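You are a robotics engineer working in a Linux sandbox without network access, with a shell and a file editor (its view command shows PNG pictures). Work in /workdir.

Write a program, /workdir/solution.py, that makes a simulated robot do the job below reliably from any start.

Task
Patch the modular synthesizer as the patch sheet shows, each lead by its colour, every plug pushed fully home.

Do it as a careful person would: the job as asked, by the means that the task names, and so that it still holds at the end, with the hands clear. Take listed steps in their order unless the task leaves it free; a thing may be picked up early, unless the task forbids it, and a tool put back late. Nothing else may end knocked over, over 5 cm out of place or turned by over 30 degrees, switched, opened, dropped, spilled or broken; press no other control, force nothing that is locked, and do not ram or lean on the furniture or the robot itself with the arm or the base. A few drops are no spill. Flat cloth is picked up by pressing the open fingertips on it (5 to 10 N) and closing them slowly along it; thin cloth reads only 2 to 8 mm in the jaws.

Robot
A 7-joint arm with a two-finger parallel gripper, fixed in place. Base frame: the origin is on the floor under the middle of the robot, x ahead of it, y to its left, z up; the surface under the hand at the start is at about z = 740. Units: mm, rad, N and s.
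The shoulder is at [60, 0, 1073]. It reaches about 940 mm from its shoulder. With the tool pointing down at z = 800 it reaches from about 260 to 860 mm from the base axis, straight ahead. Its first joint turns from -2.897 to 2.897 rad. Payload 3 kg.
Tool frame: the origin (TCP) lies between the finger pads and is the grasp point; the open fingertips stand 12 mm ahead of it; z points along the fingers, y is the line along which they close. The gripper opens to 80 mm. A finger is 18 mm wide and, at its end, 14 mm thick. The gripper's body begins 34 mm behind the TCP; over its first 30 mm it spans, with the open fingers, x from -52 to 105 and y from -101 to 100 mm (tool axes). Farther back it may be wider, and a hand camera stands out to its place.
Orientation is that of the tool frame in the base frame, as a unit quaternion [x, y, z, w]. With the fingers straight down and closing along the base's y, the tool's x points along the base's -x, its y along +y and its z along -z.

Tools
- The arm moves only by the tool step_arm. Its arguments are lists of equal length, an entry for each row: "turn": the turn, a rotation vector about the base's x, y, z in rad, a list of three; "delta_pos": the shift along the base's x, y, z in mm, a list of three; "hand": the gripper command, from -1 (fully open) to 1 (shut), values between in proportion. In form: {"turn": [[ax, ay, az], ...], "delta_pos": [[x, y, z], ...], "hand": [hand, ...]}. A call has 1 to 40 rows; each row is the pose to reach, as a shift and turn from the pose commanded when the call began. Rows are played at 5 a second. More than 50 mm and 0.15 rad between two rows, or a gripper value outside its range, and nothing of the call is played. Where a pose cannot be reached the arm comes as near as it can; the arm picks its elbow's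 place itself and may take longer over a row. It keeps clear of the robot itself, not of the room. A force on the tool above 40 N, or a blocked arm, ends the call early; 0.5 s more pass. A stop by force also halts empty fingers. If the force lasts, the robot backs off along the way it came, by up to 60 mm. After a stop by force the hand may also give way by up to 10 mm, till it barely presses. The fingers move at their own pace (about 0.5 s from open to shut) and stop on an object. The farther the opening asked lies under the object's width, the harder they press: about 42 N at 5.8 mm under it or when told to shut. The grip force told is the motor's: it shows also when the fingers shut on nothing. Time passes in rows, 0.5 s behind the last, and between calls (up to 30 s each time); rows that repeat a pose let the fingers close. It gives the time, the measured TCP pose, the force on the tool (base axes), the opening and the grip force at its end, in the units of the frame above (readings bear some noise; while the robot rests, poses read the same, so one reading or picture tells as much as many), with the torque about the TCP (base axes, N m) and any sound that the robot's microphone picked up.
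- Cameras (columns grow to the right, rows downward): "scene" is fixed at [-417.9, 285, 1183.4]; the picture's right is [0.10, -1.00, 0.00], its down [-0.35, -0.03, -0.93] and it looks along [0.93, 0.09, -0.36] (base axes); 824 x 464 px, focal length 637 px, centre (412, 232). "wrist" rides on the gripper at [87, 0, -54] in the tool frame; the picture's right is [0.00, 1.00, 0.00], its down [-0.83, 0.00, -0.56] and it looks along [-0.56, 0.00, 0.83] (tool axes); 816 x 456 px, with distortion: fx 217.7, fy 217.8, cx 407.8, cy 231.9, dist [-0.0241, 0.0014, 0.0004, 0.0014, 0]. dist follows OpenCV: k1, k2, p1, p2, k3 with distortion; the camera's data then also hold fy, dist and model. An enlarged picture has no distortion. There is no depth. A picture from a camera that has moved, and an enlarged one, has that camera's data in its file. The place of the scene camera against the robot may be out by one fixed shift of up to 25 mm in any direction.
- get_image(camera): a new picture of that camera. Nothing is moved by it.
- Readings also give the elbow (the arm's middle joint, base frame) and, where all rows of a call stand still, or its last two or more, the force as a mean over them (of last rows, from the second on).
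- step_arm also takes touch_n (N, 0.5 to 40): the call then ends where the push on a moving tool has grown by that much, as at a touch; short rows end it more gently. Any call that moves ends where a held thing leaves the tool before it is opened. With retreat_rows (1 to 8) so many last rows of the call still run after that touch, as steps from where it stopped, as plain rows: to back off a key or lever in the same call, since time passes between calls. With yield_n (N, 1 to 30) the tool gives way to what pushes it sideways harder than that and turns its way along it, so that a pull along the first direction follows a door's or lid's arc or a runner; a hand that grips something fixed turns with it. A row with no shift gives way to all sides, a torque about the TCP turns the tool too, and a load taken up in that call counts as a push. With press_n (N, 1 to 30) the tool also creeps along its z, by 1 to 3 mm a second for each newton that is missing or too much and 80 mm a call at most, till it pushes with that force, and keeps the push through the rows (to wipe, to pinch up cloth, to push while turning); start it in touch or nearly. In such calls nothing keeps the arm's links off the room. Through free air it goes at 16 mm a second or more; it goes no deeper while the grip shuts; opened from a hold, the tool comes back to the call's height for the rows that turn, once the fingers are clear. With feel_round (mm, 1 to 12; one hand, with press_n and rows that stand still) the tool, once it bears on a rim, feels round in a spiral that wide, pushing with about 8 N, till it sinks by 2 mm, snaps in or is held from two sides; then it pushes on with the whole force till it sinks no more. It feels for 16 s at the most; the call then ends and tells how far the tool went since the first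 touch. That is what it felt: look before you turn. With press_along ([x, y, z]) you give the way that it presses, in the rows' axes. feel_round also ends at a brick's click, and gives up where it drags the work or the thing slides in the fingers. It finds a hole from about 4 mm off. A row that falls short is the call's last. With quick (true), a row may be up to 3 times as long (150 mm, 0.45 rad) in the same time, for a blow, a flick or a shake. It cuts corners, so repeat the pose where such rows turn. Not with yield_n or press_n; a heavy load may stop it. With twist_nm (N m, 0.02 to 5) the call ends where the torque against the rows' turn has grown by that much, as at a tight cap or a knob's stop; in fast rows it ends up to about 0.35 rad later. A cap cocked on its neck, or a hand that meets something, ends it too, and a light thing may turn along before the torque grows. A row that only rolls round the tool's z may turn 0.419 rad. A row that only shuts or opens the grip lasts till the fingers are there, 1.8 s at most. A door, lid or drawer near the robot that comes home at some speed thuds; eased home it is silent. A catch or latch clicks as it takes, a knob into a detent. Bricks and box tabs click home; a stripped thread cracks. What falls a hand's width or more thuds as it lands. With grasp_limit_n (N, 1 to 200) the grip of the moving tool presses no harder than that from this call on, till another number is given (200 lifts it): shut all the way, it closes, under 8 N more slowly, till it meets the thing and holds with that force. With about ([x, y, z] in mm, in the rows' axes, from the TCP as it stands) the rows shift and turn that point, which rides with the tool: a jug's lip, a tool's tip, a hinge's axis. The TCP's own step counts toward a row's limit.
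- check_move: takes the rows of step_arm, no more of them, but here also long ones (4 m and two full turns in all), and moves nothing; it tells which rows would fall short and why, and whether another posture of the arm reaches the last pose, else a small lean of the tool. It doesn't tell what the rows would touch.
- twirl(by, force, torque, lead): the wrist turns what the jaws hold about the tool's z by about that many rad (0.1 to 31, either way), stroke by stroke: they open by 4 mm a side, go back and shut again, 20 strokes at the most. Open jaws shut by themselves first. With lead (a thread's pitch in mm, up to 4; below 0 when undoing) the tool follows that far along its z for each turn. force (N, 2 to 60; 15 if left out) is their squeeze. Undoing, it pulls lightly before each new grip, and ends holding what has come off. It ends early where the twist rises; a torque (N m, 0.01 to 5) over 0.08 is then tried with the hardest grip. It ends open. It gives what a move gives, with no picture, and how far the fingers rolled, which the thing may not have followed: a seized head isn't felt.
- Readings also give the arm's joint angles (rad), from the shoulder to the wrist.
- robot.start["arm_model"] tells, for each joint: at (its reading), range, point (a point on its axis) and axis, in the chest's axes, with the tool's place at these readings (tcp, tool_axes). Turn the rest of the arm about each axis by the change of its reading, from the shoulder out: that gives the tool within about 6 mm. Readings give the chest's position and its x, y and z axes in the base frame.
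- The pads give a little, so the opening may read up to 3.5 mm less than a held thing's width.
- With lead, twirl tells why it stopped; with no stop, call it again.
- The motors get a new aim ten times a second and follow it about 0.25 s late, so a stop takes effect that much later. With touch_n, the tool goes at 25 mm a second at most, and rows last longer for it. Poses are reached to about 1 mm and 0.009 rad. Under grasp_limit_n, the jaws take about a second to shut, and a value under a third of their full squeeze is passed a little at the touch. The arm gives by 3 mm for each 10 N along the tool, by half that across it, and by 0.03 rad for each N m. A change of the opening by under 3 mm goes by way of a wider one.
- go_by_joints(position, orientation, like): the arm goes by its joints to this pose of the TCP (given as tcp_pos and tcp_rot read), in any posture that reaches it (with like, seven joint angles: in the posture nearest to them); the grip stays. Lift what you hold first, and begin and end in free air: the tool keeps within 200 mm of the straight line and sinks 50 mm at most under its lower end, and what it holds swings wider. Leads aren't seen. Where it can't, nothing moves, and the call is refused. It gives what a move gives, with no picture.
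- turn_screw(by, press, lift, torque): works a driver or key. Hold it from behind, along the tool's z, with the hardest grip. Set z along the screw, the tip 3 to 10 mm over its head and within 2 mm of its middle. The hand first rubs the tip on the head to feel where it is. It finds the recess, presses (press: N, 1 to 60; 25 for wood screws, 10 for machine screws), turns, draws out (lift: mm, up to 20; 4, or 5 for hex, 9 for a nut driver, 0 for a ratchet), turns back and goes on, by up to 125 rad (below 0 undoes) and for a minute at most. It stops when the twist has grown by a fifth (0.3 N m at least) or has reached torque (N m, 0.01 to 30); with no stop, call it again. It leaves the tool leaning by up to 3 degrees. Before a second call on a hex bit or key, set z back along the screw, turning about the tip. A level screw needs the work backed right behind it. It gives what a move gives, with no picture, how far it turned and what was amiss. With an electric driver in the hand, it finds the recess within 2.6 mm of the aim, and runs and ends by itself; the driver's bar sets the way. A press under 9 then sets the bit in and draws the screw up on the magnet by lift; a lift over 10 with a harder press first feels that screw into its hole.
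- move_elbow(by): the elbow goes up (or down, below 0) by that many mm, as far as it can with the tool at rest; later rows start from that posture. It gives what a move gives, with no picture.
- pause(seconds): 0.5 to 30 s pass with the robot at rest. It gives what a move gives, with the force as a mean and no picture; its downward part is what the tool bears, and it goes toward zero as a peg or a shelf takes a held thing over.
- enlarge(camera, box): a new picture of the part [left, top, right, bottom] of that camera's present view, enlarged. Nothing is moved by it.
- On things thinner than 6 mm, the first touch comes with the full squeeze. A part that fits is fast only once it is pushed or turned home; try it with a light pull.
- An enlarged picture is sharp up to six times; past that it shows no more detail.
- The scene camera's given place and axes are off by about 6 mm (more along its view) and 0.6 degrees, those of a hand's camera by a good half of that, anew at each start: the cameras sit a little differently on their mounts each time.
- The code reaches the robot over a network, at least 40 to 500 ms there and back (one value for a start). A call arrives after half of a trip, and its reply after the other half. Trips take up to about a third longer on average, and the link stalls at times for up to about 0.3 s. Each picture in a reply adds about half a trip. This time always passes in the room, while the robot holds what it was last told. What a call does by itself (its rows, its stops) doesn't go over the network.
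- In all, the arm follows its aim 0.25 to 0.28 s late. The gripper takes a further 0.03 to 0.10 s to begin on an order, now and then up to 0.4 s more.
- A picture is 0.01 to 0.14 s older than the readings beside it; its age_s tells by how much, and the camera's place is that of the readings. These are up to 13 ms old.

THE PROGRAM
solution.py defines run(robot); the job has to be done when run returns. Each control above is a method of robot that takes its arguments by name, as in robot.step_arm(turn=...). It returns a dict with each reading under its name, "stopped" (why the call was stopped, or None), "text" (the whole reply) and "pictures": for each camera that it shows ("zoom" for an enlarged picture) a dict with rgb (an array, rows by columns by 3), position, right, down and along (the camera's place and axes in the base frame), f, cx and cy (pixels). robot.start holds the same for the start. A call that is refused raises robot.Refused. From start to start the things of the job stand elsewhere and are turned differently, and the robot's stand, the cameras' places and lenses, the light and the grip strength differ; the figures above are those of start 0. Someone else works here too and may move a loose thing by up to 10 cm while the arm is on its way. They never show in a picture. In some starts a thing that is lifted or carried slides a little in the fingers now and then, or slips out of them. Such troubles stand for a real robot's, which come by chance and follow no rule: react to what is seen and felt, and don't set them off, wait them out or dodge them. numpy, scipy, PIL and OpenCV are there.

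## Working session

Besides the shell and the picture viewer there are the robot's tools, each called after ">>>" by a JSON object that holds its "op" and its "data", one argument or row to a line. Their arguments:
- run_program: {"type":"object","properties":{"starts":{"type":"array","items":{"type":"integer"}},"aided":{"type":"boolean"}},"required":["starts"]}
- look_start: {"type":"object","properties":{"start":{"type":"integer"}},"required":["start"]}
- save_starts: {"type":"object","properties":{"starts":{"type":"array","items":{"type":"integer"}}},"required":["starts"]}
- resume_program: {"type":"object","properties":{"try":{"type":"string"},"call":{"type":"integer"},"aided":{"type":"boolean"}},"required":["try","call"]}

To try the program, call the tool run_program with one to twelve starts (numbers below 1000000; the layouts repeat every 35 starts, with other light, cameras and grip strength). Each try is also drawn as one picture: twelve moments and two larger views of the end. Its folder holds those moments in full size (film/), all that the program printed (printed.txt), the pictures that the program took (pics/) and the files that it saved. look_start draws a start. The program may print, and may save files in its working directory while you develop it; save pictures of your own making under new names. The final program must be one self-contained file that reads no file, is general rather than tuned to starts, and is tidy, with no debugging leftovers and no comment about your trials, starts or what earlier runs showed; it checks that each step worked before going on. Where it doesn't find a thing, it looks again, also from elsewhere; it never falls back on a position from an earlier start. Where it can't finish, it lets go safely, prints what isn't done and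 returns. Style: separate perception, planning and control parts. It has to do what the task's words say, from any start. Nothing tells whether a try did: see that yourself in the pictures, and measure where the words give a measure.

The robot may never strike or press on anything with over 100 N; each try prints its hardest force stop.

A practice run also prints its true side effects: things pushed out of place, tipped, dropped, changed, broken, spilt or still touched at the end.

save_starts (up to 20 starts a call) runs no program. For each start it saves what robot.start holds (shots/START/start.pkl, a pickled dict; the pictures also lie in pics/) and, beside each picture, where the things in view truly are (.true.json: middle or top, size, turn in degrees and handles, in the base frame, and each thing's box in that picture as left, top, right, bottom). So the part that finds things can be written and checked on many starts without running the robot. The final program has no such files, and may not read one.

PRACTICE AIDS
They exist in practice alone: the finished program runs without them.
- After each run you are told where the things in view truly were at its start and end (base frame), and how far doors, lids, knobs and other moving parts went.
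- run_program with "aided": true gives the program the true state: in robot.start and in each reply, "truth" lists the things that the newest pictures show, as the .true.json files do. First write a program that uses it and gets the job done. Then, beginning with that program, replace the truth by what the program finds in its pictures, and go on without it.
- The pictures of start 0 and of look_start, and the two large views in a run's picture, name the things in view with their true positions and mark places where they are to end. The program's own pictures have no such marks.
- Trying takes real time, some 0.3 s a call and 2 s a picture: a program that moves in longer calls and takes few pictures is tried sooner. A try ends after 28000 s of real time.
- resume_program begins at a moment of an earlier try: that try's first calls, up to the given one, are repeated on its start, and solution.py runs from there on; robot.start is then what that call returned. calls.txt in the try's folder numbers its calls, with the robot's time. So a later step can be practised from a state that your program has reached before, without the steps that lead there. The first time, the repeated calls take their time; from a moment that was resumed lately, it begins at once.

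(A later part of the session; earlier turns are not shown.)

```bash
cd /workdir && cat src/q_job.py
```

```text
# ======================================================================================
# Control: looking around
# ======================================================================================


class Scout:
    """Takes the hand about the table, and keeps what its camera has found there."""

    def __init__(self, robot):
        self.arm = Arm(robot)
        self.camera = Camera(self.arm)
        self.room = self.gains = None
        self.patch = {}                     # colour: its two jacks
        self.sightings = {}                 # colour: where its loose plugs were last seen, and their axes
        self.overview = []                  # the newest wide pictures of the table

    def travel(self, target, opening=None, anchor=None):
        """Goes to a pose by way of free air."""
        points = hand_points(max(self.arm.gap, opening or 0.0))
        self.arm.go(*route(self.room, self.arm.aim, target, points, anchor), step=35.0, settle=1, opening=opening)

    def in_front(self, x, y=-70.0, z=200.0):
        """The pose at this place of the panel's frame from which the camera looks towards the back."""
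        return Pose(self.room.panel.out([x, y, z]), axes(-UP, -self.room.panel.R[:, 1]))

    # ---- the survey ------------------------------------------------------------------

    def survey(self):
        """Finds the synthesizer, calibrates the hand camera on it, reads the sheet and maps the obstacles."""
        panel = self.seek_panel()
        for height in (0.0, 35.0, 70.0):
            top, sides, close_ups = self.look_around(panel, height)
            panel, mount, miss = calibrate(close_ups, panel)
            if miss < 0.2:
                break
        else:
            raise Setback("the synthesizer's jacks cannot be made out")
        self.camera.mount = mount
        for view in [top, *close_ups, *itertools.chain(*sides)]:
            view.set_mount(mount)
        self.gains = white_gains(close_ups[0], panel)
        self.room = Room(panel, self.study_sheet(panel))
        self.room.add_surfaces(np.vstack([surface_points(first, others) for first, *others in sides]))
        self.overview = [top] + [views[0] for views in sides]
        for colour in self.patch:
            self.note_sightings(colour)

    def seek_panel(self):
        """The panel's rough pose, from the first pictures or, failing that, from further ones."""
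        start = self.arm.aim
        around = np.r_[start.p[:2], TABLE_GUESS + PANEL_HEIGHT]
        pictures = self.arm.robot.start["pictures"]
        views = itertools.chain((View(pictures[name]) for name in ("wrist", "scene")), self.sweep(start))
        for view in views:
            score, panel = find_panel(view, around, 600.0)
            if score > 0.7:
                self.arm.go(Pose(panel.out([0, -70, 210]), axes(-UP, -panel.R[:, 1])), settle=1, opening=80.0)
                score, panel = find_panel(self.camera.picture(), np.r_[panel.p[:2], around[2]], 150.0)
                if score > 0.7:
                    return flat_pose(*panel.p[:2], around[2], yaw_of(panel))
        raise Setback("no synthesizer is to be seen")

    def sweep(self, start):
        for swing in (0.0, 0.6, -0.6):
            R = turn(UP * swing)
            self.arm.go(Pose(R @ start.p + UP * 80, R @ start.R), settle=1)
            yield self.camera.picture()

    def look_around(self, panel, height):
        """Pictures of the panel and of the table to both its sides: (from the top, sides, close-ups)."""
        across, back = panel.R[:, 0], panel.R[:, 1]
        self.arm.go(Pose(panel.out([0, -70, 180 + height]), axes(-UP, -back)), settle=1)
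        top, sides, close_ups = self.camera.picture(), [], [self.camera.close_up(panel.out(JACKS), 20)]
        for side in (1, -1):
            R = axes(-UP + 0.22 * side * across, -side * across)
            sides.append([])
            for y, z in ((-10, 170), (-55, 170), (-10, 215)):
                self.arm.go(Pose(panel.out([side * (120 - height / 2), y, z + height]), R), settle=1)
                if not sides[-1]:
                    close_ups.append(self.camera.close_up(panel.out(JACKS[side * JACKS[:, 0] > 40]), 30))
                sides[-1].append(self.camera.picture())
        return top, sides, close_ups

    def study_sheet(self, panel):
        """Reads the patch, from as many places as it takes, and gives the sheet's pose."""
        back = panel.R[:, 1]
        corners = panel.out([[x, y, z] for x in (-270, 270) for y, z in ((110, -PANEL_HEIGHT), (280, 190))])
        for x, y, z in ((0, -70, 270), (-70, -90, 300), (70, -90, 300), (0, -130, 330)):
            self.arm.go(Pose(panel.out([x, y, z]), axes(-UP + 0.65 * back, -back)), settle=1)
            view = self.camera.close_up(corners)
            foot = find_sheet(view, self.gains, panel)
            self.patch = read_sheet(view, self.gains, foot) or {}
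            if self.patch:
                return foot
        raise Setback("the patch sheet cannot be read")

    # ---- keeping track of the synthesizer --------------------------------------------

    def follow_panel(self, view, reach=5.0):
        """Brings the panel's pose up to date from a picture; tells whether that showed it where it was."""
        panel = track_panel(view, self.room.panel, reach)
        self.room.panel = panel or self.room.panel
        return panel is not None

    def look_at_jacks(self, place, count):
        """A close picture of the jacks nearest to a place of the panel's frame."""
        near = JACKS[np.argsort(np.linalg.norm(JACKS - place, axis=1))[:count]]
        return self.camera.close_up(self.room.panel.out(near[:, None] + lattice((-14, 14), (-14, 14), (0,))))

    def overlook(self, anchor=None):
        """Goes up over the synthesizer, and finds it anew if it was moved."""
        room = self.room
        self.travel(self.in_front(np.clip(room.panel.into(self.arm.aim.p)[0], -90, 90)), anchor=anchor)
        if self.follow_panel(self.look_at_jacks(np.zeros(3), len(JACKS))):
            return
        score, rough = find_panel(self.camera.picture(), room.panel.p, 160.0)
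        if score > 0.45:
            room.panel = flat_pose(*rough.p[:2], room.panel.p[2], yaw_of(rough))
        view = self.look_at_jacks(np.zeros(3), len(JACKS))
        if not (self.follow_panel(view, 12.0) and self.follow_panel(view)):
            raise Setback("the synthesizer is not where it was")

    # ---- finding leads ---------------------------------------------------------------

    def shade(self, view, *colours):
        """A view's map of these leads' colours, without the marks on the sheet."""
        shade = np.max([colour_map(view.rgb, self.gains, colour) for colour in colours], axis=0)
        for low, high in (((-200, 10), (-140, 140)), ((-195, 150), (195, 260))):
            points = sheet_face(self.room.sheet).out(lattice(*np.linspace(low, high, 6).T, (0,)))
            pixels = view.project(points)[view.pose.into(points)[:, 2] > 30]
            if len(pixels) > 2:
                cv2.fillConvexPoly(shade, cv2.convexHull(pixels.astype(np.int32)), 0.0)
        return shade

    def jacks_done(self, colour):
        return [jack for jack in self.patch[colour] if jack in self.room.plugged]

    def anchor(self, colour):
        """Where a lead's cable leaves the plug that is in already, or None."""
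        return next((self.room.panel.out(JACKS[jack] + UP * (PLUG_LENGTH - PIN_LENGTH)) for jack in self.jacks_done(colour)), None)

    def loose_seeds(self, colour, views, shades, around, reach, heights):
        """Points where a loose plug of this lead may have its middle."""
        seeds, anchor = colour_seeds(views, shades, self.room.table, around, reach, heights), self.anchor(colour)
        if anchor is not None:
            seeds = seeds[np.linalg.norm(seeds - anchor, axis=1) < LEAD_LENGTH - PLUG_LENGTH]
        return seeds[self.room.distance(seeds) > 0] if len(seeds) else seeds

    def note_sightings(self, colour):
        """Keeps the places where the wide pictures hint at loose plugs of a colour."""
        shades = [self.shade(view, colour) for view in self.overview]
        seeds = self.loose_seeds(colour, self.overview, shades, self.room.panel.p, 540.0, (5.5, 20.0, 57.5))
        self.sightings[colour] = []
        while len(seeds) and len(self.sightings[colour]) < 3:
            near = np.linalg.norm(seeds - seeds[0], axis=1) < 75
            self.sightings[colour].append((seeds[near].mean(0), None))
            seeds = seeds[~near]

    def take_overview(self):
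        places = sorted((-150, 0, 150), key=lambda x: x * np.sign(-self.room.panel.into(self.arm.aim.p)[0] or 1))
        self.overview = []
        for x in places:
            self.travel(self.in_front(x), LOOKING_OPENING)
            self.overview.append(self.camera.picture())

    def places_to_look(self, colour, jack, thorough):
        """Where a lead's loose plugs were seen, then where fresh pictures hint at them, then all round the case."""
        mouth = self.room.panel.out(JACKS[jack])
        yield from sorted(self.sightings[colour][:2], key=lambda place: np.linalg.norm(place[0] - mouth))
        self.take_overview()
        self.note_sightings(colour)
        yield from list(self.sightings[colour])
        if thorough:
            ring = np.array([[-240, 100], [-240, -60], [-90, -120], [90, -120], [240, -60], [240, 100], [-90, 70], [90, 70]])
            for x, y in sorted(ring, key=lambda place: np.linalg.norm(place - JACKS[jack, :2])):
                yield self.room.panel.out([x, y, BARREL_RADIUS - PANEL_HEIGHT]), None

    def look_for_plugs(self, colour, target, axis):
        """The loose plugs of a lead near a place, measured in two close pictures, and those pictures."""
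        room, views = self.room, []
        for pose in viewpoints(room, target, self.arm.aim, room.outward(target) if axis is None else axis):
            self.travel(pose, LOOKING_OPENING)
            views.append(self.camera.close_up(target + lattice((-105, 105), (-105, 105), (0,)) @ pose.R.T))
        shades = [self.shade(view, colour) for view in views]
        heights = (5.5, 10.0, 15.0, 21.0, 28.0, 35.0, 43.0, 50.0, 57.5, 64.0)
        seeds = self.loose_seeds(colour, views, shades, target, 190.0, heights)[:1200]
        plugs = [measure_loose(views, shades, plug, room.floor(plug.middle)) for plug in spot_plugs(views, shades, seeds, room.floor)]
        return sorted((plug for plug in plugs if plug.support > 0.42), key=lambda plug: -plug.support), views

    def clutter(self, plug, views):
        """Points of the leads that lie about a plug."""
        shades = [without(view, self.shade(view, *COLOURS), plug) for view in views]
        return lead_points(views, shades, self.room.floor(plug.middle), plug.middle, 55.0, (2.0, 6.0, 11.0, 17.0), 1.5)

    # ---- checking the patch ----------------------------------------------------------

    def inspect(self):
        """For each jack that was plugged, how far its plug's barrel stands off the panel; None where the plug is gone."""
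        room, gaps = self.room, {jack: [] for jack in self.room.plugged}
        places = ((-90, -110, 0.0), (90, -110, 0.0), (0, -110, 0.0), (-190, -70, -0.8), (190, -70, 0.8), (-90, -40, -1.3), (90, -40, 1.3))
        for x, y, swing in places:
            if all(seen and min(seen) <= HOME_GAP for seen in gaps.values()):
                break
            pose = self.in_front(x, y, 165.0)
            self.travel(Pose(pose.p, turn(UP * swing) @ pose.R), LOOKING_OPENING)
            view = self.look_at_jacks(np.array([x, 0.0, 0.0]), len(JACKS))
            self.follow_panel(view)
            shades = {colour: colour_map(view.rgb, self.gains, colour) for colour in self.patch}
            for jack, seen in gaps.items():
                gap = seated_gap(view, shades[room.plugged[jack]], room.panel.out(JACKS[jack]))
                seen.extend([] if gap is None else [gap])
        return {jack: min(seen, default=None) for jack, seen in gaps.items()}


# ======================================================================================
# Control: the job
# ======================================================================================


class Patcher(Scout):
    """Handles the leads."""

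    def __init__(self, robot):
        super().__init__(robot)
        self.held = None                    # the plug between the jaws, in the tool frame
        self.failed = []                    # poses of grasps that did not work

    # ---- picking up ------------------------------------------------------------------

    def find_grasp(self, colour, jack, thorough):
        """The best grasp of a loose plug of a lead, that plug and its pictures; None if there is none."""
        loose, seen, options = 2 - len(self.jacks_done(colour)), [], []

        def known(point, within):
            return any(np.linalg.norm(plug.middle - point) < within for plug in seen)

        for target, axis in self.places_to_look(colour, jack, thorough):
            if known(target, 50.0):
                continue
            plugs, views = self.look_for_plugs(colour, target, axis)
            for plug in [plug for plug in plugs if not known(plug.middle, 8.0)][:loose]:
                seen.append(plug)
                grasp = plan_grasp(self.room, plug, self.clutter(plug, views), self.failed)
                options.extend([(grasp, plug, views)] if grasp else [])
            if len(seen) >= loose or any(grasp.cost < EASY_GRASP for grasp, _, _ in options):
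                break
        self.sightings[colour] = [(plug.middle, plug.axis) for plug in seen]
        return min(options, key=lambda option: option[0].cost, default=None)

    def pick_up(self, colour, grasp, plug, views):
        """Checks a loose plug once more from just above it, and picks it up."""
        clutter = self.clutter(plug, views)
        for _ in range(2):
            self.travel(grasp.pose.shifted(UP * 30), grasp.opening)
            view = self.camera.close_up(plug.at(np.array([-10.0, 60.0])), 25)
            shades = [self.shade(each, colour) for each in views + [view]]
            plug = measure_loose(views + [view], shades, plug, self.room.floor(plug.middle))
            if plug_likeness(view, shades[-1], plug.middle[None], plug.axis[None])[0] < 0.4:
                raise Setback(f"the {colour} plug is not as it was seen")
            grasp = plan_grasp(self.room, plug, clutter, self.failed) or grasp
            if turning(self.arm.aim, grasp.pose) < 0.2:
                break
        self.failed.append(grasp.pose)
        self.close_on(grasp)
        self.failed.pop()
        self.sightings[colour] = []

    def close_on(self, grasp):
        """Lowers the open fingers round a plug, shuts them and lifts it."""
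        arm = self.arm
        arm.go(grasp.pose.shifted(UP * 30), grasp.pose.shifted(UP * 18), step=15.0, opening=grasp.opening)
        touched = arm.move(grasp.pose.shifted(-UP * 3 * grasp.grounded), step=3.0, touch_n=2.5, settle=1)
        held = Plug(grasp.held.tip - (arm.pose.p[2] - grasp.pose.p[2]) * grasp.pose.R[2], grasp.held.axis)
        if touched and held.at(pinch_of(grasp.held))[2] > DEEPEST_PINCH + 0.5:
            arm.shift(UP * 30, step=15.0)
            raise Setback("something is under the hand")
        arm.set_grip(0.0, grasp_limit_n=LIGHT_GRIP)
        self.held = held
        if self.holds_plug():
            arm.shift(UP * 25, step=10.0, grasp_limit_n=HARD_GRIP)
        if not self.holds_plug():
            self.let_go()
            raise Setback("the jaws did not get hold of the plug")

    def holds_plug(self):
        return self.held is not None and 8.0 < self.arm.gap < 12.0

    def look_at_held(self, colour):
        """Measures the plug between the jaws."""
        if not self.holds_plug():
            raise Setback(f"the {colour} plug has slipped from the jaws")
        around = self.held.at(np.array([-6.0, 58.0]))[:, None] + lattice((-9, 9), (-12, 12), (0,))
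        view = self.camera.close_up(self.arm.pose.out(around))
        held = measure_held(view, colour_map(view.rgb, self.gains, colour), self.camera.tool_of(view), self.held)
        if held is None:
            raise Setback(f"no {colour} plug shows between the jaws")
        self.held = held

    # ---- standing a plug upright -----------------------------------------------------

    def upright(self):
        return abs(dip_of(self.held) - np.pi / 2) < 0.3

    def stand_upright(self, colour, jack, tried):
        """Rolls the held plug about its tip against the case till it points along the fingers."""
        arm, room, anchor = self.arm, self.room, self.anchor(colour)
        contact, inward = plan_roll(room, self.held, arm.aim, jack, anchor, tried)
        tried.append(contact)

        def above():
            return Pose(room.panel.out(contact - 35 * inward + UP * 120), axes(-UP, room.panel.R @ inward))

        self.travel(above(), anchor=anchor)
        if not self.follow_panel(self.look_at_jacks(contact, 4)):
            self.overlook(anchor)
            self.travel(above(), anchor=anchor)
        self.look_at_held(colour)
        if self.upright():
            return
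        way = room.panel.R @ inward
        path = roll_path(self.held, room.panel.out(contact), way)
        arm.go(path[0].shifted(UP * 40 - 10 * way), step=25.0)
        arm.set_grip(0.0, grasp_limit_n=LIGHT_GRIP)
        lead_in = interpolate([arm.aim, path[0].shifted(UP * 5 - 8 * way), path[0]], 5.0, 0.1)
        stopped = arm.play(lead_in + path[1:] + path[-1:], touch_n=12.0)
        if stopped:
            arm.shift(UP * 25 - 10 * way, grasp_limit_n=HARD_GRIP)
            raise Setback("the plug did not roll")
        self.held = Plug(room.panel.out(contact - 1.5 * inward - 2 * UP), way * np.cos(ROLL_END) - UP * np.sin(ROLL_END)).within(path[-1])
        arm.shift(-8 * way, grasp_limit_n=HARD_GRIP, settle=1)

    # ---- plugging in -----------------------------------------------------------------

    def depth_in(self):
        """How far the held plug's tip is under the panel's face."""
        return self.room.panel.p[2] - self.arm.pose.out(self.held.tip)[2]

    def line_up(self, colour, jack):
        """Looks at the held plug and its jack, and gives the pose that has the tip at the jack's mouth."""
        view = self.look_at_jacks(JACKS[jack], 4)
        if not self.follow_panel(view):
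            was = self.room.panel.into(self.arm.aim.p), self.room.panel.R.T @ self.arm.aim.R
            self.overlook(self.anchor(colour))
            self.travel(Pose(self.room.panel.out(was[0]), self.room.panel.R @ was[1]), anchor=self.anchor(colour))
            view = self.look_at_jacks(JACKS[jack], 4)
            self.follow_panel(view)
        self.look_at_held(colour)
        if not self.upright():
            raise Setback("the plug is not upright in the jaws")
        tool = self.camera.tool_of(view)
        mouth = self.room.panel.out(JACKS[jack]) + self.arm.pose.p - tool.p
        return Pose.placing(self.held.tip, mouth, plumb(self.held, level(tool.R[:, 0])))

    def plug_in(self, colour, jack, tried):
        """Brings the upright plug over its jack, finds the hole, pushes the plug home and lets go."""
        arm = self.arm
        tried.append(plan_insertion(self.room, self.held, jack, arm.aim, tried))
        self.travel(tried[-1].shifted(UP * (PIN_LENGTH + 14)), anchor=self.anchor(colour))
        for attempt in range(3):
            mouth = self.line_up(colour, jack)
            arm.go(mouth.shifted(UP * 6), step=10.0)
            arm.move(mouth.shifted(-UP * 13), step=3.0, touch_n=7.0)
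            if self.depth_in() < 4 and attempt:
                arm.play([arm.aim] * 3, press_n=10.0, feel_round=3.0, press_along=[0, 0, -1])
            if 4 <= self.depth_in() < PIN_LENGTH + 4:
                break
            arm.shift(UP * (self.depth_in() + 12), settle=1)
        else:
            raise Setback("the plug does not find its jack")
        self.room.plugged[jack] = colour
        self.press_home(jack)

    def press_home(self, jack):
        """Pushes the held plug home; where it sticks, the jaws let it straighten itself and take it anew."""
        arm = self.arm
        for force in (20.0, 24.0, 30.0):
            stopped = arm.move(arm.aim.shifted(-UP * (PIN_LENGTH + 14 - self.depth_in())), step=2.0, touch_n=force - max(0.0, arm.force[2]))
            depth = self.depth_in()
            if not stopped or depth > PIN_LENGTH - 2.5:
                break
            self.release()
            self.held = Plug(UP * UPRIGHT_TIP, UP)
            arm.go(Pose(self.room.panel.out(JACKS[jack] + UP * (UPRIGHT_TIP - depth)), axes(-UP, arm.aim.R[:, 0])), settle=1)
            arm.set_grip(0.0, grasp_limit_n=HARD_GRIP)
        self.let_go()

    def release(self):
        self.arm.aim = Pose(self.arm.pose.p, self.arm.aim.R)
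        self.arm.go(self.arm.aim)
        self.arm.set_grip(RELEASE_OPENING)
        self.held = None

    def let_go(self):
        """Opens the fingers and draws them up and off the cable."""
        self.release()
        ahead, here = level(self.arm.aim.R[:, 0]), self.arm.aim
        self.arm.go(here.shifted(UP * 25 + ahead * 4), here.shifted(UP * 70 + ahead * 30), step=15.0)

    def take_standing(self, jack, gap):
        """Takes hold of the plug that stands in a jack, its barrel so far off the panel."""
        arm, room, held, tried = self.arm, self.room, Plug(UP * UPRIGHT_TIP, UP), []
        for _ in range(3):
            tried.append(plan_insertion(room, held, jack, arm.aim, tried, 22.0))
            ahead = tried[-1].R[:, 0]
            self.travel(tried[-1].shifted(UP * (gap + 55) + ahead * 22), RELEASE_OPENING)
            view = self.look_at_jacks(JACKS[jack], 4)
            self.follow_panel(view)
            place = room.panel.out(JACKS[jack] + UP * (gap + UPRIGHT_TIP - PIN_LENGTH)) + arm.pose.p - self.camera.tool_of(view).p
            pose = Pose(place, tried[-1].R)
            if not arm.move(pose.shifted(UP * 4 + ahead * 22), pose, step=5.0, touch_n=6.0, settle=1):
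                arm.set_grip(0.0, grasp_limit_n=HARD_GRIP)
                self.held = held
                if self.holds_plug():
                    return
            self.let_go()
        raise Setback("the jaws do not get hold of a plug in its jack")

    # ---- laying a lead out afresh ----------------------------------------------------

    def free_place(self, colour, jack):
        """A place for a plug of this lead, clear of the other leads."""
        shades = [self.shade(view, *(COLOURS.keys() - {colour})) for view in self.overview]
        clutter = lead_points(self.overview, shades, self.room.table, self.room.panel.p, 380.0, (3.0,), 3.0)
        return plan_laying(self.room, jack, clutter, self.failed)

    def lay_out(self, colour, jack):
        """Pulls a lead's plug out of its jack, lifts the whole lead and lays its other plug where it is easy to get at."""
        arm, room = self.arm, self.room
        self.take_overview()
        place = self.free_place(colour, jack)
        self.take_standing(jack, 0.0)
        arm.shift(UP * 25, step=4.0, touch_n=25.0)
        del room.plugged[jack]
        R = axes(-UP, -place.axis)
        arm.go(arm.aim.shifted(UP * 100), Pose(arm.aim.p + UP * 130, R), step=30.0)
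        hanging = place.tip + UP * HANGING_LENGTH
        arm.go(Pose(np.r_[arm.aim.p[:2], hanging[2] + 90], R), step=5.0, touch_n=8.0)
        arm.go(Pose(hanging + UP * 60, R), step=20.0, settle=5)
        mouth = room.panel.out(JACKS[jack])
        arm.go(Pose(hanging, R), Pose(hanging - 50 * place.axis - UP * 50, R), Pose(mouth + UP * CRUISE, R), step=12.0)
        self.sightings[colour] = [(place.middle, place.axis)]

    def put_down(self, colour):
        """Lays the held plug on a free part of the table."""
        arm = self.arm
        place = self.free_place(colour, (self.jacks_done(colour) or self.patch[colour])[0])
        R = axes(-UP, place.axis) @ turn([0, 0.6 * self.upright(), 0])
        pose = Pose.placing(self.held.middle, place.middle, R)
        self.travel(pose.shifted(UP * 50), anchor=self.anchor(colour))
        arm.move(pose, step=5.0, touch_n=3.0)
        self.let_go()
        self.sightings[colour] = [(place.middle, place.axis)]

    # ---- the whole job ---------------------------------------------------------------

    def connect(self, colour, setbacks):
        """Puts a plug of a lead into its jack, the jack nearer to an end of the case first."""
        done = self.jacks_done(colour)
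        jack = max((jack for jack in self.patch[colour] if jack not in done), key=lambda jack: abs(JACKS[jack, 0]))
        found = self.find_grasp(colour, jack, thorough=not done)
        if done and (found is None or found[0].cost > EASY_GRASP + 1 + setbacks):
            jack = done[0]
            self.lay_out(colour, jack)
        elif found:
            self.pick_up(colour, *found)
        else:
            raise Setback(f"no {colour} plug is to be got at")
        rolls, insertions = [], []
        for last in (False, False, True):
            try:
                if not self.upright():
                    self.stand_upright(colour, jack, rolls)
                return self.plug_in(colour, jack, insertions)
            except Setback:
                if last or jack in self.room.plugged or not self.holds_plug():
                    raise

    def recover(self, colour):
        """Empties the hand and looks for the synthesizer again."""
        try:
            if self.held and self.arm.gap > 2.0:
                self.put_down(colour)
        except Setback:
            pass
        self.release()
        self.overlook()

    def patch_lead(self, colour):
        for setbacks in range(8):
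            if len(self.jacks_done(colour)) == 2:
                return
            try:
                self.connect(colour, setbacks)
            except Setback as setback:
                print(f"{colour}: {setback}")
                self.recover(colour)

    def mend(self):
        """Checks every plug and presses home those that stand proud. Tells whether all were in order."""
        faults = {jack: gap for jack, gap in self.inspect().items() if gap is None or gap > HOME_GAP}
        for jack, gap in faults.items():
            if gap is None:
                del self.room.plugged[jack]
            else:
                self.take_standing(jack, gap)
                self.press_home(jack)
        return not faults and len(self.room.plugged) == 2 * len(self.patch)

    def work(self):
        self.survey()
        for _ in range(1):
            for colour in self.patch:
                self.patch_lead(colour)
            if self.mend():
                break
        self.travel(self.in_front(0.0, -110.0, 270.0))


def run(robot):
    Patcher(robot).work()
```

```bash
cd /workdir && cat src/b_view.py src/c_panel.py src/c_sheet.py
```

```text
# ======================================================================================
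# Perception: pictures
# ======================================================================================


class View:
    """A picture with its camera. `mount` corrects the camera's stated place (shift, turn)."""

    def __init__(self, picture, mount=None):
        self.rgb = picture["rgb"]
        stated = np.column_stack([picture["right"], picture["down"], picture["along"]])
        self.stated = Pose(np.array(picture["position"], float), Rotation.from_matrix(stated).as_matrix())
        self.focal = np.array([picture["f"], picture.get("fy", picture["f"])], float)
        self.centre = np.array([picture["cx"], picture["cy"]], float) - 0.5
        self.dist = np.array(picture.get("dist", np.zeros(5)), float)
        self.size = np.array(self.rgb.shape[1::-1])
        self.set_mount(np.zeros(6) if mount is None else mount)

    def set_mount(self, mount):
        self.pose = Pose(self.stated.out(mount[:3]), self.stated.R @ turn(mount[3:]))

    def project(self, points):
        """Pixels of points; those behind or far beside the camera land outside the picture."""
        local = self.pose.into(points)
        depth = np.maximum(local[..., 2], 1e-3)
        x, y = local[..., 0] / depth, local[..., 1] / depth
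        r2 = np.minimum(x * x + y * y, 9.0)
        k1, k2, p1, p2, k3 = self.dist
        gain = 1 + r2 * (k1 + r2 * (k2 + r2 * k3))
        xy = np.clip(x * y, -9.0, 9.0)
        bent = np.stack([x * gain + 2 * p1 * xy + p2 * (r2 + 2 * np.minimum(x * x, 9.0)),
                         y * gain + 2 * p2 * xy + p1 * (r2 + 2 * np.minimum(y * y, 9.0))], -1)
        return np.clip(bent * self.focal + self.centre, -1e4, 1e4)

    def rays(self, pixels):
        pixels = np.asarray(pixels, float)
        matrix = np.array([[self.focal[0], 0, self.centre[0]], [0, self.focal[1], self.centre[1]], [0, 0, 1]])
        flat = cv2.undistortPoints(pixels.reshape(-1, 1, 2), matrix, self.dist).reshape(pixels.shape)
        rays = np.concatenate([flat, np.ones(flat.shape[:-1] + (1,))], -1) @ self.pose.R.T
        return rays / np.linalg.norm(rays, axis=-1, keepdims=True)

    def on_plane(self, pixels, point, normal=UP):
        rays = self.rays(pixels)
        return self.pose.p + rays * (((point - self.pose.p) @ normal) / (rays @ normal))[..., None]

    def shows(self, pixels, margin=0):
        return np.all((pixels >= margin) & (pixels <= self.size - 1 - margin), axis=-1)

    def scale(self, points):
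        """Pixels per mm at these points."""
        return self.focal[0] / np.maximum(self.pose.into(points)[..., 2], 1.0)

    def sample(self, image, points, outside=0):
        """Values of an image of this view at the pixels of points."""
        return pick(image, self.project(points), outside)


def pick(image, pixels, outside=0):
    """Interpolated values of an image at pixels of any shape (..., 2)."""
    flat = pixels.reshape(-1, 2).astype(np.float32)
    count = len(flat)
    block = np.zeros((-(-count // 1024) * 1024, 2), np.float32)
    block[:count] = flat
    values = cv2.remap(image, block.reshape(-1, 1024, 2), None, cv2.INTER_LINEAR,
                       borderMode=cv2.BORDER_CONSTANT, borderValue=(outside,) * 4)
    return values.reshape((-1,) + image.shape[2:])[:count].reshape(pixels.shape[:-1] + image.shape[2:])


def plane_grid(pose, half_x, half_y, step):
    """Points of a frame's xy plane, as rows along y and columns along x."""
    xs = np.arange(-round(half_x / step), round(half_x / step) + 1) * step
    ys = np.arange(-round(half_y / step), round(half_y / step) + 1) * step
    x, y = np.meshgrid(xs, ys)
    return pose.out(np.stack([x, y, np.zeros_like(x)], -1))


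def grey(rgb):
    return cv2.cvtColor(rgb, cv2.COLOR_RGB2GRAY).astype(np.float32)



def colour_map(rgb, gains, colour):
    """How much each pixel looks like this lead, from 0 to 1."""
    balanced = cv2.GaussianBlur(rgb.astype(np.float32), (0, 0), 0.6) * gains.astype(np.float32)
    red, green, blue = cv2.split(balanced)
    top = np.maximum(np.maximum(red, green), blue)
    saturation = (top - np.minimum(np.minimum(red, green), blue)) / (top + 8)
    hue = np.degrees(np.arctan2(0.866 * (green - blue), red - (green + blue) / 2))
    own_hue, hue_range, least = COLOURS[colour]
    off = np.abs((hue - own_hue + 180) % 360 - 180)
    return np.clip((saturation - least) / 0.2 + 0.5, 0, 1) * np.clip((hue_range - off) / 5 + 0.5, 0, 1)

# ======================================================================================
# Perception: the synthesizer
# ======================================================================================


def flat_pose(x, y, z, yaw):
    return Pose(np.array([x, y, z], float), turn(UP * yaw))


def panel_template(step):
    """The panel's pattern of light and dark modules in their dark case."""
    local = plane_grid(flat_pose(0, 0, 0, 0), CASE_HALF[0], PANEL_HALF_DEPTH + 5, step)
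    module = np.floor(local[..., 0] / MODULE_PITCH + MODULES / 2).astype(int)
    inside = (module >= 0) & (module < MODULES) & (np.abs(local[..., 1]) < PANEL_HALF_DEPTH)
    shade = np.where(inside, np.take(MODULE_SHADES, module, mode="clip"), 0.22)
    return cv2.GaussianBlur(shade.astype(np.float32), (0, 0), 3.0 / step)


def match_panel(view, around, reach, yaws, step):
    """The best match of the panel's pattern near a point of its plane: (score, pose)."""
    template, shades = panel_template(step), grey(view.rgb)
    best = (-1.0, None)
    for yaw in yaws:
        grid = plane_grid(flat_pose(*around, yaw), reach + CASE_HALF[0], reach + CASE_HALF[1], step)
        plan = cv2.GaussianBlur(view.sample(shades, grid, float(shades.mean())), (0, 0), 3.0 / step)
        scores = cv2.matchTemplate(plan, template, cv2.TM_CCOEFF_NORMED)
        _, score, _, (col, row) = cv2.minMaxLoc(scores)
        if score > best[0]:
            middle = grid[row + template.shape[0] // 2, col + template.shape[1] // 2]
            best = (score, flat_pose(*middle, yaw))
    return best


def yaw_of(pose):
    return float(np.arctan2(pose.R[1, 0], pose.R[0, 0]))


def find_panel(view, around, reach):
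    """The panel's rough pose in one view: (score, pose). Its front faces the robot's side."""
    facing = np.arctan2(around[1], around[0]) - np.pi / 2
    _, rough = match_panel(view, around, reach, facing + np.radians(np.arange(-90, 91, 6)), 6.0)
    return max((match_panel(view, rough.p + UP * lift, 45.0, yaw_of(rough) + np.radians(np.arange(-5, 5.1, 1.0)), 2.0)
                for lift in (-8.0, 0.0, 8.0)), key=lambda match: match[0])


def jack_pixels(view, panel, reach):
    """The jacks that a view shows within `reach` of where they are expected: (indices, pixels)."""
    step, span = 0.25, 9.5
    radius = np.linalg.norm(plane_grid(flat_pose(0, 0, 0, 0), span, span, step), axis=-1)
    ring = np.exp(-0.5 * ((radius - 7.2) / 0.45) ** 2)
    hole = 1 / (1 + np.exp((radius - 2.1) / 0.3))
    shades = grey(view.rgb)
    found, pixels = [], []
    for index, jack in enumerate(JACKS):
        at = panel.out(jack)
        grid = plane_grid(Pose(at, panel.R), span + reach, span + reach, step)
        if not view.shows(view.project(at), 12 * view.scale(at)):
            continue
        dark_module = MODULE_SHADES[index // ROWS] < 0.5
        template = (1.5 * ring - 0.6 * hole if dark_module else -0.5 * ring - hole).astype(np.float32)
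        scores = cv2.matchTemplate(view.sample(shades, grid), template, cv2.TM_CCOEFF_NORMED)
        _, score, _, (col, row) = cv2.minMaxLoc(scores)
        if score < 0.55 or not (0 < col < scores.shape[1] - 1 and 0 < row < scores.shape[0] - 1):
            continue
        peak = np.array([col + peak_offset(scores[row, col - 1:col + 2]), row + peak_offset(scores[row - 1:row + 2, col])])
        offset = (peak - (scores.shape[0] - 1) / 2) * step
        found.append(index)
        pixels.append(view.project(panel.out(jack + [*offset, 0.0])))
    return np.array(found, int), np.array(pixels).reshape(-1, 2)


def peak_offset(three):
    left, middle, right = three
    return 0.5 * (left - right) / np.minimum(left - 2 * middle + right, -1e-9)



def jack_misses(view, panel, indices, pixels):
    """How far, in mm, the seen jacks lie from those of a panel at this pose."""
    points = panel.out(JACKS[indices])
    return ((view.project(points) - pixels) / view.scale(points)[:, None]).ravel()


def calibrate(views, panel):
    """Fits the panel's pose and the hand camera's mount to the jacks in several views.

    Gives both, and the median miss in mm.
    """
    def misses(x):
        for view in views:
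            view.set_mount(x[4:])
        return np.concatenate([jack_misses(view, flat_pose(*x[:4]), *seen) for view, seen in zip(views, sightings)]
                              + [0.02 * x[4:7], 10.0 * x[7:]])

    x = np.r_[panel.p, yaw_of(panel), np.zeros(6)]
    sightings = [jack_pixels(view, panel, 13.0) for view in views]
    for _ in range(2):
        if sum(len(indices) >= 3 for indices, _ in sightings) < 3:
            return panel, np.zeros(6), np.inf
        x = least_squares(misses, x, loss="cauchy", f_scale=0.4, x_scale=[1, 1, 1, 0.005] + [1] * 3 + [0.005] * 3).x
        miss = float(np.median(np.abs(misses(x))))
        sightings = [jack_pixels(view, flat_pose(*x[:4]), 4.0) for view in views]
    return flat_pose(*x[:4]), x[4:], miss


def track_panel(view, panel, reach=5.0):
    """The panel slid on the table to where this view shows its jacks, or None if it shows too few."""
    indices, pixels = jack_pixels(view, panel, reach)
    if not len(indices):
        return None
    seen = panel.into(view.on_plane(pixels, panel.p))[:, :2]
    own = JACKS[indices, :2]
    offsets = seen - own
    agree = np.linalg.norm(offsets[:, None] - offsets[None], axis=-1) < 0.8 + 0.015 * np.linalg.norm(own[:, None] - own[None], axis=-1)
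    group = agree[np.argmax(agree.sum(1))]
    if group.sum() < len(indices) / 2 or (group.sum() == 1 and np.linalg.norm(offsets[group]) > 2.5):
        return None
    centre = own[group].mean(0)
    arms, shifts = own[group] - centre, offsets[group] - offsets[group].mean(0)
    angle = np.sum(arms[:, 0] * shifts[:, 1] - arms[:, 1] * shifts[:, 0]) / (np.sum(arms ** 2) + 60.0 ** 2)
    return Pose.placing([*centre, 0.0], panel.out([*seen[group].mean(0), 0.0]), panel.R @ turn(UP * angle))


def white_gains(view, panel):
    """Gains that make the light modules grey."""
    x, y = np.meshgrid(np.linspace(-28, 28, 15), np.linspace(-55, 25, 15))
    points = np.concatenate([np.stack([x + (m - 2) * MODULE_PITCH, y, 0 * x], -1).reshape(-1, 3) for m in (0, 2)])
    pixels = view.project(panel.out(points))
    colour = np.median(pick(view.rgb, pixels[view.shows(pixels)]), axis=0)
    return colour.mean() / colour


# ======================================================================================
# Perception: the patch sheet
# ======================================================================================


def sheet_face(foot):
    """The frame of the printed face of a sheet whose foot has this pose."""
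    return Pose(foot.p, foot.R @ turn([SHEET_SLOPE, 0.0, 0.0]))


def find_sheet(view, gains, panel):
    """The pose of the sheet's foot on the table behind the panel, from its coloured marks."""
    coloured = np.max([colour_map(view.rgb, gains, colour) for colour in COLOURS], axis=0)
    coloured = cv2.GaussianBlur(coloured, (0, 0), 4.0) - cv2.GaussianBlur(coloured, (0, 0), 14.0)
    marks = np.vstack([SHEET_JACKS, SHEET_BARS - [17, 0, 0], SHEET_BARS + [17, 0, 0]])

    def foot(x):
        return flat_pose(*panel.out([x[0], x[1], -PANEL_HEIGHT]), yaw_of(panel) + x[2] / 200)

    places = np.stack(np.meshgrid(np.arange(-200, 201, 6.0), np.arange(60, 330, 6.0), [0.0]), -1).reshape(-1, 3)
    trials = []
    for swing in np.arange(-150, 151, 8.0):
        points = (places @ panel.R.T)[:, None] + sheet_face(foot([0, 0, swing])).out(marks)
        scores = view.sample(coloured, points).sum(1)
        trials.append((scores.max(), [*places[scores.argmax(), :2], swing]))
    start = np.array(max(trials)[1])
    fit = minimize(lambda x: -view.sample(coloured, sheet_face(foot(x)).out(marks)).sum(), start, method="Nelder-Mead",
                   options=dict(initial_simplex=start + np.vstack([np.zeros(3), 4 * np.eye(3)]), xatol=0.2, fatol=0.01))
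    return foot(fit.x)


def read_sheet(view, gains, foot):
    """The patch as {colour: its two jacks}, in the sheet's order; None unless all of it is legible."""
    spot = 4.0 * np.array([[0, 0, 0], [1, 1, 0], [1, -1, 0], [-1, 1, 0], [-1, -1, 0]]) / np.sqrt(2)
    face = sheet_face(foot)
    patch, lines = {}, {}
    for colour in COLOURS:
        shade = colour_map(view.rgb, gains, colour)
        discs = view.sample(shade, face.out(SHEET_JACKS[:, None] + spot)).mean(1)
        bars = view.sample(shade, face.out(SHEET_BARS[:, None] + spot * [4, 1, 1])).mean(1)
        if np.sum(discs > 0.65) != 2:
            return None
        patch[colour] = tuple(int(jack) for jack in np.flatnonzero(discs > 0.65))
        lines[colour] = int(bars.argmax()) if bars.max() > 0.4 else len(bars)
    return {colour: patch[colour] for colour in sorted(patch, key=lines.get)}
```

```bash
cd /workdir && cat src/d_plug.py src/e_room.py
```

```text
# ======================================================================================
# Perception: plugs
# ======================================================================================


@dataclass
class Plug:
    tip: np.ndarray
    axis: np.ndarray            # the way the pin points
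    support: float = 0.0        # the share of its outline that the pictures show

    def at(self, behind):
        """Points of the axis so far behind the tip."""
        return self.tip - np.multiply.outer(behind, self.axis)

    @property
    def middle(self):
        return self.at(PLUG_MIDDLE)

    def out_of(self, pose):
        return Plug(pose.out(self.tip), pose.R @ self.axis, self.support)

    def within(self, pose):
        return Plug(pose.into(self.tip), self.axis @ pose.R, self.support)


def plug_outline(plug, eye):
    """The plug's outline seen from `eye`: points, points just outside them, and their part's name."""
    towards = eye - plug.middle
    near = unit(towards - plug.axis * (towards @ plug.axis))
    side = np.cross(plug.axis, near)
    distance = towards @ near
    points, outside, parts = [], [], []

    def flank(part, behind, radius):
        lean = np.clip(radius / distance, -1, 1) * np.ones_like(behind)
        for sign in (-1, 1):
            out = np.outer(lean, near) + np.outer(sign * np.sqrt(1 - lean ** 2), side)
            points.append(plug.at(behind) + out * np.reshape(radius, (-1, 1)))
            outside.append(out)
            parts.extend([part] * len(behind))

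    def rim(part, behind, radius, way, angles):
        centre = plug.at(behind)
        view = unit(eye - centre)
        tilt = way * view @ plug.axis
        bulge = -np.sign(tilt) * near
        points.append(centre + radius * (np.outer(np.cos(angles), bulge) + np.outer(np.sin(angles), side)))
        ahead = unit(way * plug.axis - view * tilt)
        out = np.outer(np.cos(angles), ahead) + np.outer(abs(tilt) * np.sin(angles), side)
        outside.append(out / np.linalg.norm(out, axis=1, keepdims=True))
        parts.extend([part] * len(angles))

    def crease(behind, radius, angles):
        if unit(plug.at(behind) - eye) @ plug.axis > -0.05:
            seen = "crease"
        else:
            seen = "hidden"
        points.append(plug.at(behind) + radius * (np.outer(np.cos(angles), near) + np.outer(np.sin(angles), side)))
        outside.append(np.outer(np.cos(angles), plug.axis) + np.outer(0.6 * np.sin(angles), side))
        parts.extend([seen] * len(angles))

    flank("barrel", np.linspace(PIN_LENGTH + 1.5, BARREL_END - 1.5, 24), BARREL_RADIUS)
    flank("tail", np.linspace(BARREL_END + 3, PLUG_LENGTH - 1.5, 4), np.interp(np.linspace(3, 8.5, 4), (0, 10), TAIL_RADII))
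    flank("pin", np.linspace(2.5, 9.0, 6), PIN_RADIUS)
    rim("front", PIN_LENGTH + 0.1, BARREL_RADIUS - 0.3, 1, np.radians([-58, -50, -42, -34, -27, 27, 34, 42, 50, 58]))
    rim("back", BARREL_END - 0.1, BARREL_RADIUS - 0.3, -1, np.radians([-62, -55, 55, 62]))
    for behind, radius, _ in CREASES:
        crease(behind, radius, np.radians(np.linspace(-28, 28, 7)))
    return np.vstack(points), np.vstack(outside), np.array(parts)


def find_edges(view, shade, plug, reach):
    """Searches across the expected outline, by colour, or within a short reach by contrast.

    Gives the edges' pixels, the outline's normals there, and how clear each edge is.
    """
    points, outside, parts = plug_outline(plug, view.pose.p)
    pixels = view.project(points)
    normals = view.project(points + 0.1 * outside) - pixels
    normals /= np.linalg.norm(normals, axis=1, keepdims=True) + 1e-9
    scale = float(view.scale(plug.middle))
    span = max(reach * scale, 1.6)
    offsets = np.arange(-np.ceil(span * 2), np.ceil(span * 2) + 1) / 2
    line = pixels[:, None] + offsets[None, :, None] * normals[:, None]
    step = normals[:, None]
    metal, creased = parts == "pin", parts == "crease"
    wide = max(1.0, 0.4 * scale)
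    fall = pick(shade, line - wide * step) - pick(shade, line + wide * step)
    if reach > 1.0:
        strength = np.where(metal[:, None], 0.0, fall) / 0.3
    else:
        image = view.rgb.astype(np.float32)
        strength = np.linalg.norm(pick(image, line + 0.8 * step) - pick(image, line - 0.8 * step), axis=-1)
        coloured = pick(shade, pixels - max(2.0, 1.2 * scale) * normals) - pick(shade, pixels + max(2.0, 1.2 * scale) * normals)
        strength *= (metal | (coloured > 0.3))[:, None] / 14.0
    if creased.any():
        across = max(1.2, 0.55 * scale) * step[creased]
        before, at, after = (np.log(pick(view.rgb, line[creased] + k * across).max(-1) + 8.0) for k in (-1, 0, 1))
        strength[creased] = ((before + after) / 2 - at) / 0.03
    strength = ndimage.gaussian_filter1d(strength, 1.0, axis=1) * (1 - 0.4 * (offsets / offsets[-1]) ** 2)
    best = np.clip(strength.argmax(1), 1, len(offsets) - 2)
    rows = np.arange(len(best))
    left, peak, right = (strength[rows, best + k] for k in (-1, 0, 1))
    shift = offsets[best] + 0.25 * (left - right) / np.minimum(left - 2 * peak + right, -1e-6)
    clear = (peak > 1) & (peak >= left) & (peak >= right) & view.shows(pixels, span + 2)
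    return pixels + np.where(clear, shift, 0.0)[:, None] * normals, normals, clear & (parts != "hidden")


def fit_plug(views, shades, plug, prior, reaches=(4.0, 2.5, 1.5, 0.7, 0.4)):
    """Fits the plug's outline to the pictures; `prior` gives further residuals of a pose."""
    for reach in reaches:
        edges = [find_edges(view, shade, plug, reach) for view, shade in zip(views, shades)]
        across = axes(plug.axis, np.roll(plug.axis, 1) + [0.3, -0.2, 0.1])[:, :2]
        start = plug

        def moved(x):
            axis = unit(start.axis + across @ x[3:] / 20)
            return Plug(start.middle + x[:3] + axis * PLUG_MIDDLE, axis)

        def misses(trial):
            return np.concatenate([((view.project(plug_outline(trial, view.pose.p)[0]) - pixels) * normals).sum(1)[clear]
                                   / view.scale(start.middle) for view, (pixels, normals, clear) in zip(views, edges)])

        fit = least_squares(lambda x: np.r_[misses(moved(x)), prior(moved(x)), 0.003 * x], np.zeros(5),
                            loss="soft_l1", f_scale=reach / 6, max_nfev=8)
        plug = moved(fit.x)
    showing = sum(np.sum(plug_outline(plug, view.pose.p)[2] != "hidden") for view in views)
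    plug.support = float(np.sum(np.abs(misses(plug)) < 0.45) / showing)
    return plug



def plug_likeness(view, shade, middles, ways):
    """How well plugs with these middles and axes would explain a colour map: up to 1."""
    side = np.cross(ways, view.pose.p - middles)
    side /= np.linalg.norm(side, axis=-1, keepdims=True) + 1e-9

    def coloured(along, across):
        places = np.array(list(itertools.product(along, across)), float)
        points = middles[:, None] + places[:, :1] * ways[:, None] + places[:, 1:] * side[:, None]
        return view.sample(shade, points).mean(1)

    barrel, tail = coloured((-11, -5, 5, 11), (-3.5, 0, 3.5)), coloured((-17, -21, -26), (0,))
    beside = 0.7 * coloured((-9, 0, 9), (-8, 8)) + 0.3 * coloured((-22,), (-6.5, 6.5))
    return barrel * (0.65 + 0.35 * tail) - 0.8 * beside - 0.6 * coloured((19, 24), (0,))


def best_two(values):
    """The second best of what several views say, so that two agree and the rest may be blind."""
    return np.sort(values, axis=0)[-min(2, len(values))]


def colour_seeds(views, shades, table, around, reach, heights):
    """Points near `around` where two views show a spot of colour as wide as a plug, the fullest first."""
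    seeds, fullness = [], []
    for height in heights:
        grid = plane_grid(flat_pose(around[0], around[1], table + height, 0.0), reach, reach, 2.0)
        plans = [view.sample(shade, grid) for view, shade in zip(views, shades)]
        full = best_two([cv2.GaussianBlur(plan, (0, 0), 1.5) - 0.6 * cv2.GaussianBlur(plan, (0, 0), 6.0) for plan in plans])
        seeds.append(grid[full > 0.33])
        fullness.append(full[full > 0.33])
    return np.vstack(seeds)[np.argsort(-np.concatenate(fullness))]


def spot_plugs(views, shades, seeds, floor):
    """Rough poses of loose plugs with their middles at seeds; `floor` gives the height under a point."""
    ways = np.array([heading(yaw) * np.cos(dip) - UP * np.sin(dip)
                     for dip in np.radians([-30, -15, 0, 15, 30, 50, 72]) for yaw in np.radians(np.arange(0, 360, 12))])
    above = np.repeat([seed[2] - floor(seed) for seed in seeds], len(ways))
    middles, ways = np.repeat(seeds, len(ways), axis=0), np.tile(ways, (len(seeds), 1))
    hovering = above + np.minimum(25 * ways[:, 2], -16 * ways[:, 2]) - 5.5
    middles, ways, hovering = middles[hovering > -7], ways[hovering > -7], hovering[hovering > -7]
    if not len(middles):
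        return []
    scores = best_two([plug_likeness(view, shade, middles, ways) for view, shade in zip(views, shades)])
    scores -= 0.1 * np.abs(ways[:, 2]) + np.clip(hovering / 100, 0, 0.15)
    pixels = [view.project(middles) for view in views]
    plugs = []
    while scores.max() > 0.45 and len(plugs) < 4:
        best = scores.argmax()
        plugs.append(Plug(middles[best] + ways[best] * PLUG_MIDDLE, ways[best]))
        for view, seen in zip(views, pixels):
            line = view.project(plugs[-1].at(np.linspace(10, 48, 12)))
            scores[cKDTree(line).query(seen)[0] < 6 * view.scale(middles[best])] = 0
    return plugs


def measure_loose(views, shades, plug, floor):
    """Refines a loose plug's pose; it does not sink into what it lies on, and is inclined to rest on it."""
    def resting(trial):
        above = trial.at(np.array([PIN_LENGTH, BARREL_END]))[:, 2] - floor - BARREL_RADIUS
        return np.r_[10 * np.minimum(above, 0.0), 0.7 * np.tanh(above / 1.5)]

    return fit_plug(views, shades, plug, resting)


def lead_points(views, shades, table, around, reach, heights, step):
    """Points near `around` where two views show a lead."""
    grids = np.array([plane_grid(flat_pose(around[0], around[1], table + height, 0.0), reach, reach, step) for height in heights])
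    return grids[best_two([view.sample(shade, grids) for view, shade in zip(views, shades)]) > 0.5]


def without(view, shade, plug):
    """A colour map with this plug rubbed out."""
    points, outside, _ = plug_outline(plug, view.pose.p)
    return cv2.fillConvexPoly(shade.copy(), cv2.convexHull(view.project(points + 1.2 * outside).round().astype(np.int32)), 0.0)


def seated_gap(view, shade, mouth):
    """How far the barrel of a plug in the jack at `mouth` is from the panel; None if no such plug shows."""
    near = level(view.pose.p - mouth)
    heights = np.arange(-8.0, 34.0, 0.25)

    def coloured(ahead, aside):
        return view.sample(shade, mouth + ahead * near + np.outer(aside, np.cross(UP, near))[:, None] + np.outer(heights, UP))

    face, beside = coloured(BARREL_RADIUS - 0.7, (-2.0, 0.0, 2.0)).mean(0), coloured(0.0, (-8.5, 8.5)).min(0)
    gaps = np.arange(-2.0, PIN_LENGTH, 0.25)
    foot = [face[np.abs(heights - gap - 2) < 2].mean() - face[np.abs(heights - gap + 2) < 2].mean() for gap in gaps]
    body = [(face - beside)[np.abs(heights - gap - 10) < 10].mean() for gap in gaps]
    best = int(np.argmax(np.add(foot, body)))
    return float(gaps[best]) if foot[best] > 0.55 and body[best] > 0.6 else None


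def spot_held(view, shade, tool, guess):
    """The rough pose of the plug between the jaws, in the tool frame, from where its colour ends and from its creases."""
    eye, aside = tool.into(view.pose.p) * [1, 0, 1], np.arange(-10.0, 10.1, 0.25)
    sights = np.arange(-30.0, 42.0, 0.1) / 110 + np.radians(45)

    def rays(angles):
        return np.stack([-np.sin(angles), 0 * angles, np.cos(angles)], -1)

    def sight_of(points):
        return np.arctan2(eye[0] - points[:, 0], points[:, 2] - eye[2])

    strip = tool.out(eye + 110 * rays(sights)[:, None] + np.outer(aside, [0, 1, 0]))
    colour = view.sample(shade, strip)
    middle = max(aside[np.abs(aside) < 3], key=lambda y: colour.sum(0) @ np.interp(np.abs(aside - y), (4, 7, 9), (1, -1, 0)))
    core, wide = (np.abs(aside - middle) < half for half in (0.9, 4.0))
    line, full = colour[:, core].mean(1), ndimage.uniform_filter1d(colour[:, wide].mean(1), 81, origin=-40)
    starts = (np.roll(line, -8) - np.roll(line, 8)) * full
    front = 8 + np.argmax(ndimage.uniform_filter1d(starts, 17)[8:-8])
    if starts[front] < 0.4:
        return None
    light = ndimage.gaussian_filter1d(np.log(view.sample(view.rgb, strip[:, core]).max(-1) + 8.0).mean(1), 1.0)

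    dips, ranges = (grid.ravel() for grid in np.meshgrid(np.radians(np.arange(-40, 125, 0.5)), np.arange(75.0, 140.0, 1.5)))
    ways, near = rays(dips - np.pi / 2), rays(dips - np.pi)
    from_behind = ways @ rays(sights[front]) > 0
    edge = eye + ranges[:, None] * rays(sights[front]) + [0, middle, 0]
    tips = edge + PIN_LENGTH * ways - np.where(from_behind, BARREL_RADIUS - 0.5, PIN_RADIUS)[:, None] * near
    middles = tips - PLUG_MIDDLE * ways
    scores = plug_likeness(view, shade, tool.out(middles), ways @ tool.R.T)
    for behind, radius, width in CREASES:
        span = round(width / 0.1)
        valley = (np.roll(light, span) + np.roll(light, -span)) / 2 - light
        points = tips - behind * ways + radius * near
        visible = np.sum((points - eye) * ways, axis=1) > -5
        scores += visible * 0.35 * (np.tanh(np.interp(sight_of(points), sights, valley) / 0.1) - 0.3)
    scores -= 0.1 * np.min([box_distance(tips - behind * ways, [-9, -9, -10], [9, 9, FINGER_END]) for behind in (15, 27, 39)], axis=0).clip(0)
    surprise = 0.03 * np.linalg.norm(middles - guess.middle, axis=1) + 0.8 * np.linalg.norm(ways - guess.axis, axis=1)
    best = np.argmax(scores - np.where(from_behind, 0.4, 1.0) * surprise)
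    return Plug(tips[best], ways[best])


def measure_held(view, shade, tool, guess):
    """The plug between the jaws, in the tool frame, or None if the picture shows none there."""
    rough = spot_held(view, shade, tool, guess)
    if rough is None or rough.axis[2] < 0.7:
        return rough

    def between_jaws(trial):
        held = trial.within(tool)
        return np.r_[30 * held.axis[1], 0.02 * (held.middle - rough.middle), 0.6 * (held.axis - rough.axis)]

    return fit_plug([view], [shade], rough.out_of(tool), between_jaws, (1.2, 0.9, 0.7, 0.5, 0.4)).within(tool)



# ======================================================================================
# Perception: what else stands around
# ======================================================================================


def surface_points(reference, others):
    """Points of the surfaces in a picture, matched in pictures from a few centimetres beside it."""
    lens = np.array([[reference.focal[0], 0, reference.centre[0]], [0, reference.focal[1], reference.centre[1]], [0, 0, 1]])
    size = tuple(int(n) for n in reference.size)

    def detail(view):
        shades = np.log(grey(cv2.undistort(view.rgb, lens, view.dist)) + 20)
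        return cv2.GaussianBlur(shades, (0, 0), 0.8) - cv2.GaussianBlur(shades, (0, 0), 3.0)

    def mean(image):
        return cv2.blur(image, (9, 9))

    own = detail(reference)
    energy = mean(own * own) + 1e-5
    nearness = np.linspace(0.0, 1 / 170, 80)
    scores = np.ones((len(nearness),) + own.shape, np.float32) * 2
    for other in others:
        theirs = detail(other)
        R, shift = other.pose.R.T @ reference.pose.R, other.pose.into(reference.pose.p)
        for layer, near in zip(scores, nearness):
            warp = lens @ (R + near * np.outer(shift, UP)) @ np.linalg.inv(lens)
            moved = cv2.warpPerspective(theirs, warp, size, flags=cv2.INTER_LINEAR | cv2.WARP_INVERSE_MAP)
            np.minimum(layer, mean(own * moved) / np.sqrt(energy * (mean(moved * moved) + 1e-5)), out=layer)
    best = scores.argmax(0)
    rows, cols = np.nonzero((scores.max(0) > 0.75) & (best > 8) & (best < len(nearness) - 1))
    best, curves = best[rows, cols], scores[:, rows, cols]
    three = [np.take_along_axis(curves, best[None] + k, 0)[0] for k in (-1, 0, 1)]
    rivals = np.where(np.abs(np.arange(len(nearness))[:, None] - best) > 4, curves, -1).max(0)
    depth = 1 / ((best + peak_offset(three)) * nearness[1])
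    rays = np.column_stack([cols, rows, np.ones_like(cols)]) @ np.linalg.inv(lens).T
    return reference.pose.out(rays * depth[:, None])[three[1] - rivals > 0.2]


def obstacle_columns(points, table):
    """Points that fill the space under clusters of surface points. Tall ones count as walls, without gaps."""
    cell = 6.0
    points = points[(points[:, 2] > table + 22) & (points[:, 2] < table + 260)]
    points = points[cKDTree(points).query_ball_point(points, 12.0, return_length=True) >= 25]
    cells, members, counts = np.unique(np.round(points[:, :2] / cell), axis=0, return_inverse=True, return_counts=True)
    tops = [(place * cell, np.percentile(points[members.ravel() == index, 2], 75))
            for index, place in enumerate(cells) if counts[index] >= 4]
    posts = np.reshape([place for place, top in tops if top > table + 100], (-1, 2))
    posts = posts[np.unique(np.round(posts / 30), axis=0, return_index=True)[1]]
    spans = [np.linspace(posts[first], posts[second], 25) for first, second in cKDTree(posts).query_pairs(170.0)]
    tops += [(place * cell, np.inf) for place in np.unique(np.round(np.reshape(spans, (-1, 2)) / cell), axis=0)]
    columns = [[*place, height] for place, top in tops
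               for height in np.arange(top if top < table + 130 else table + 450, table, -cell)]
    return np.array(columns + [[1e5] * 3])
```

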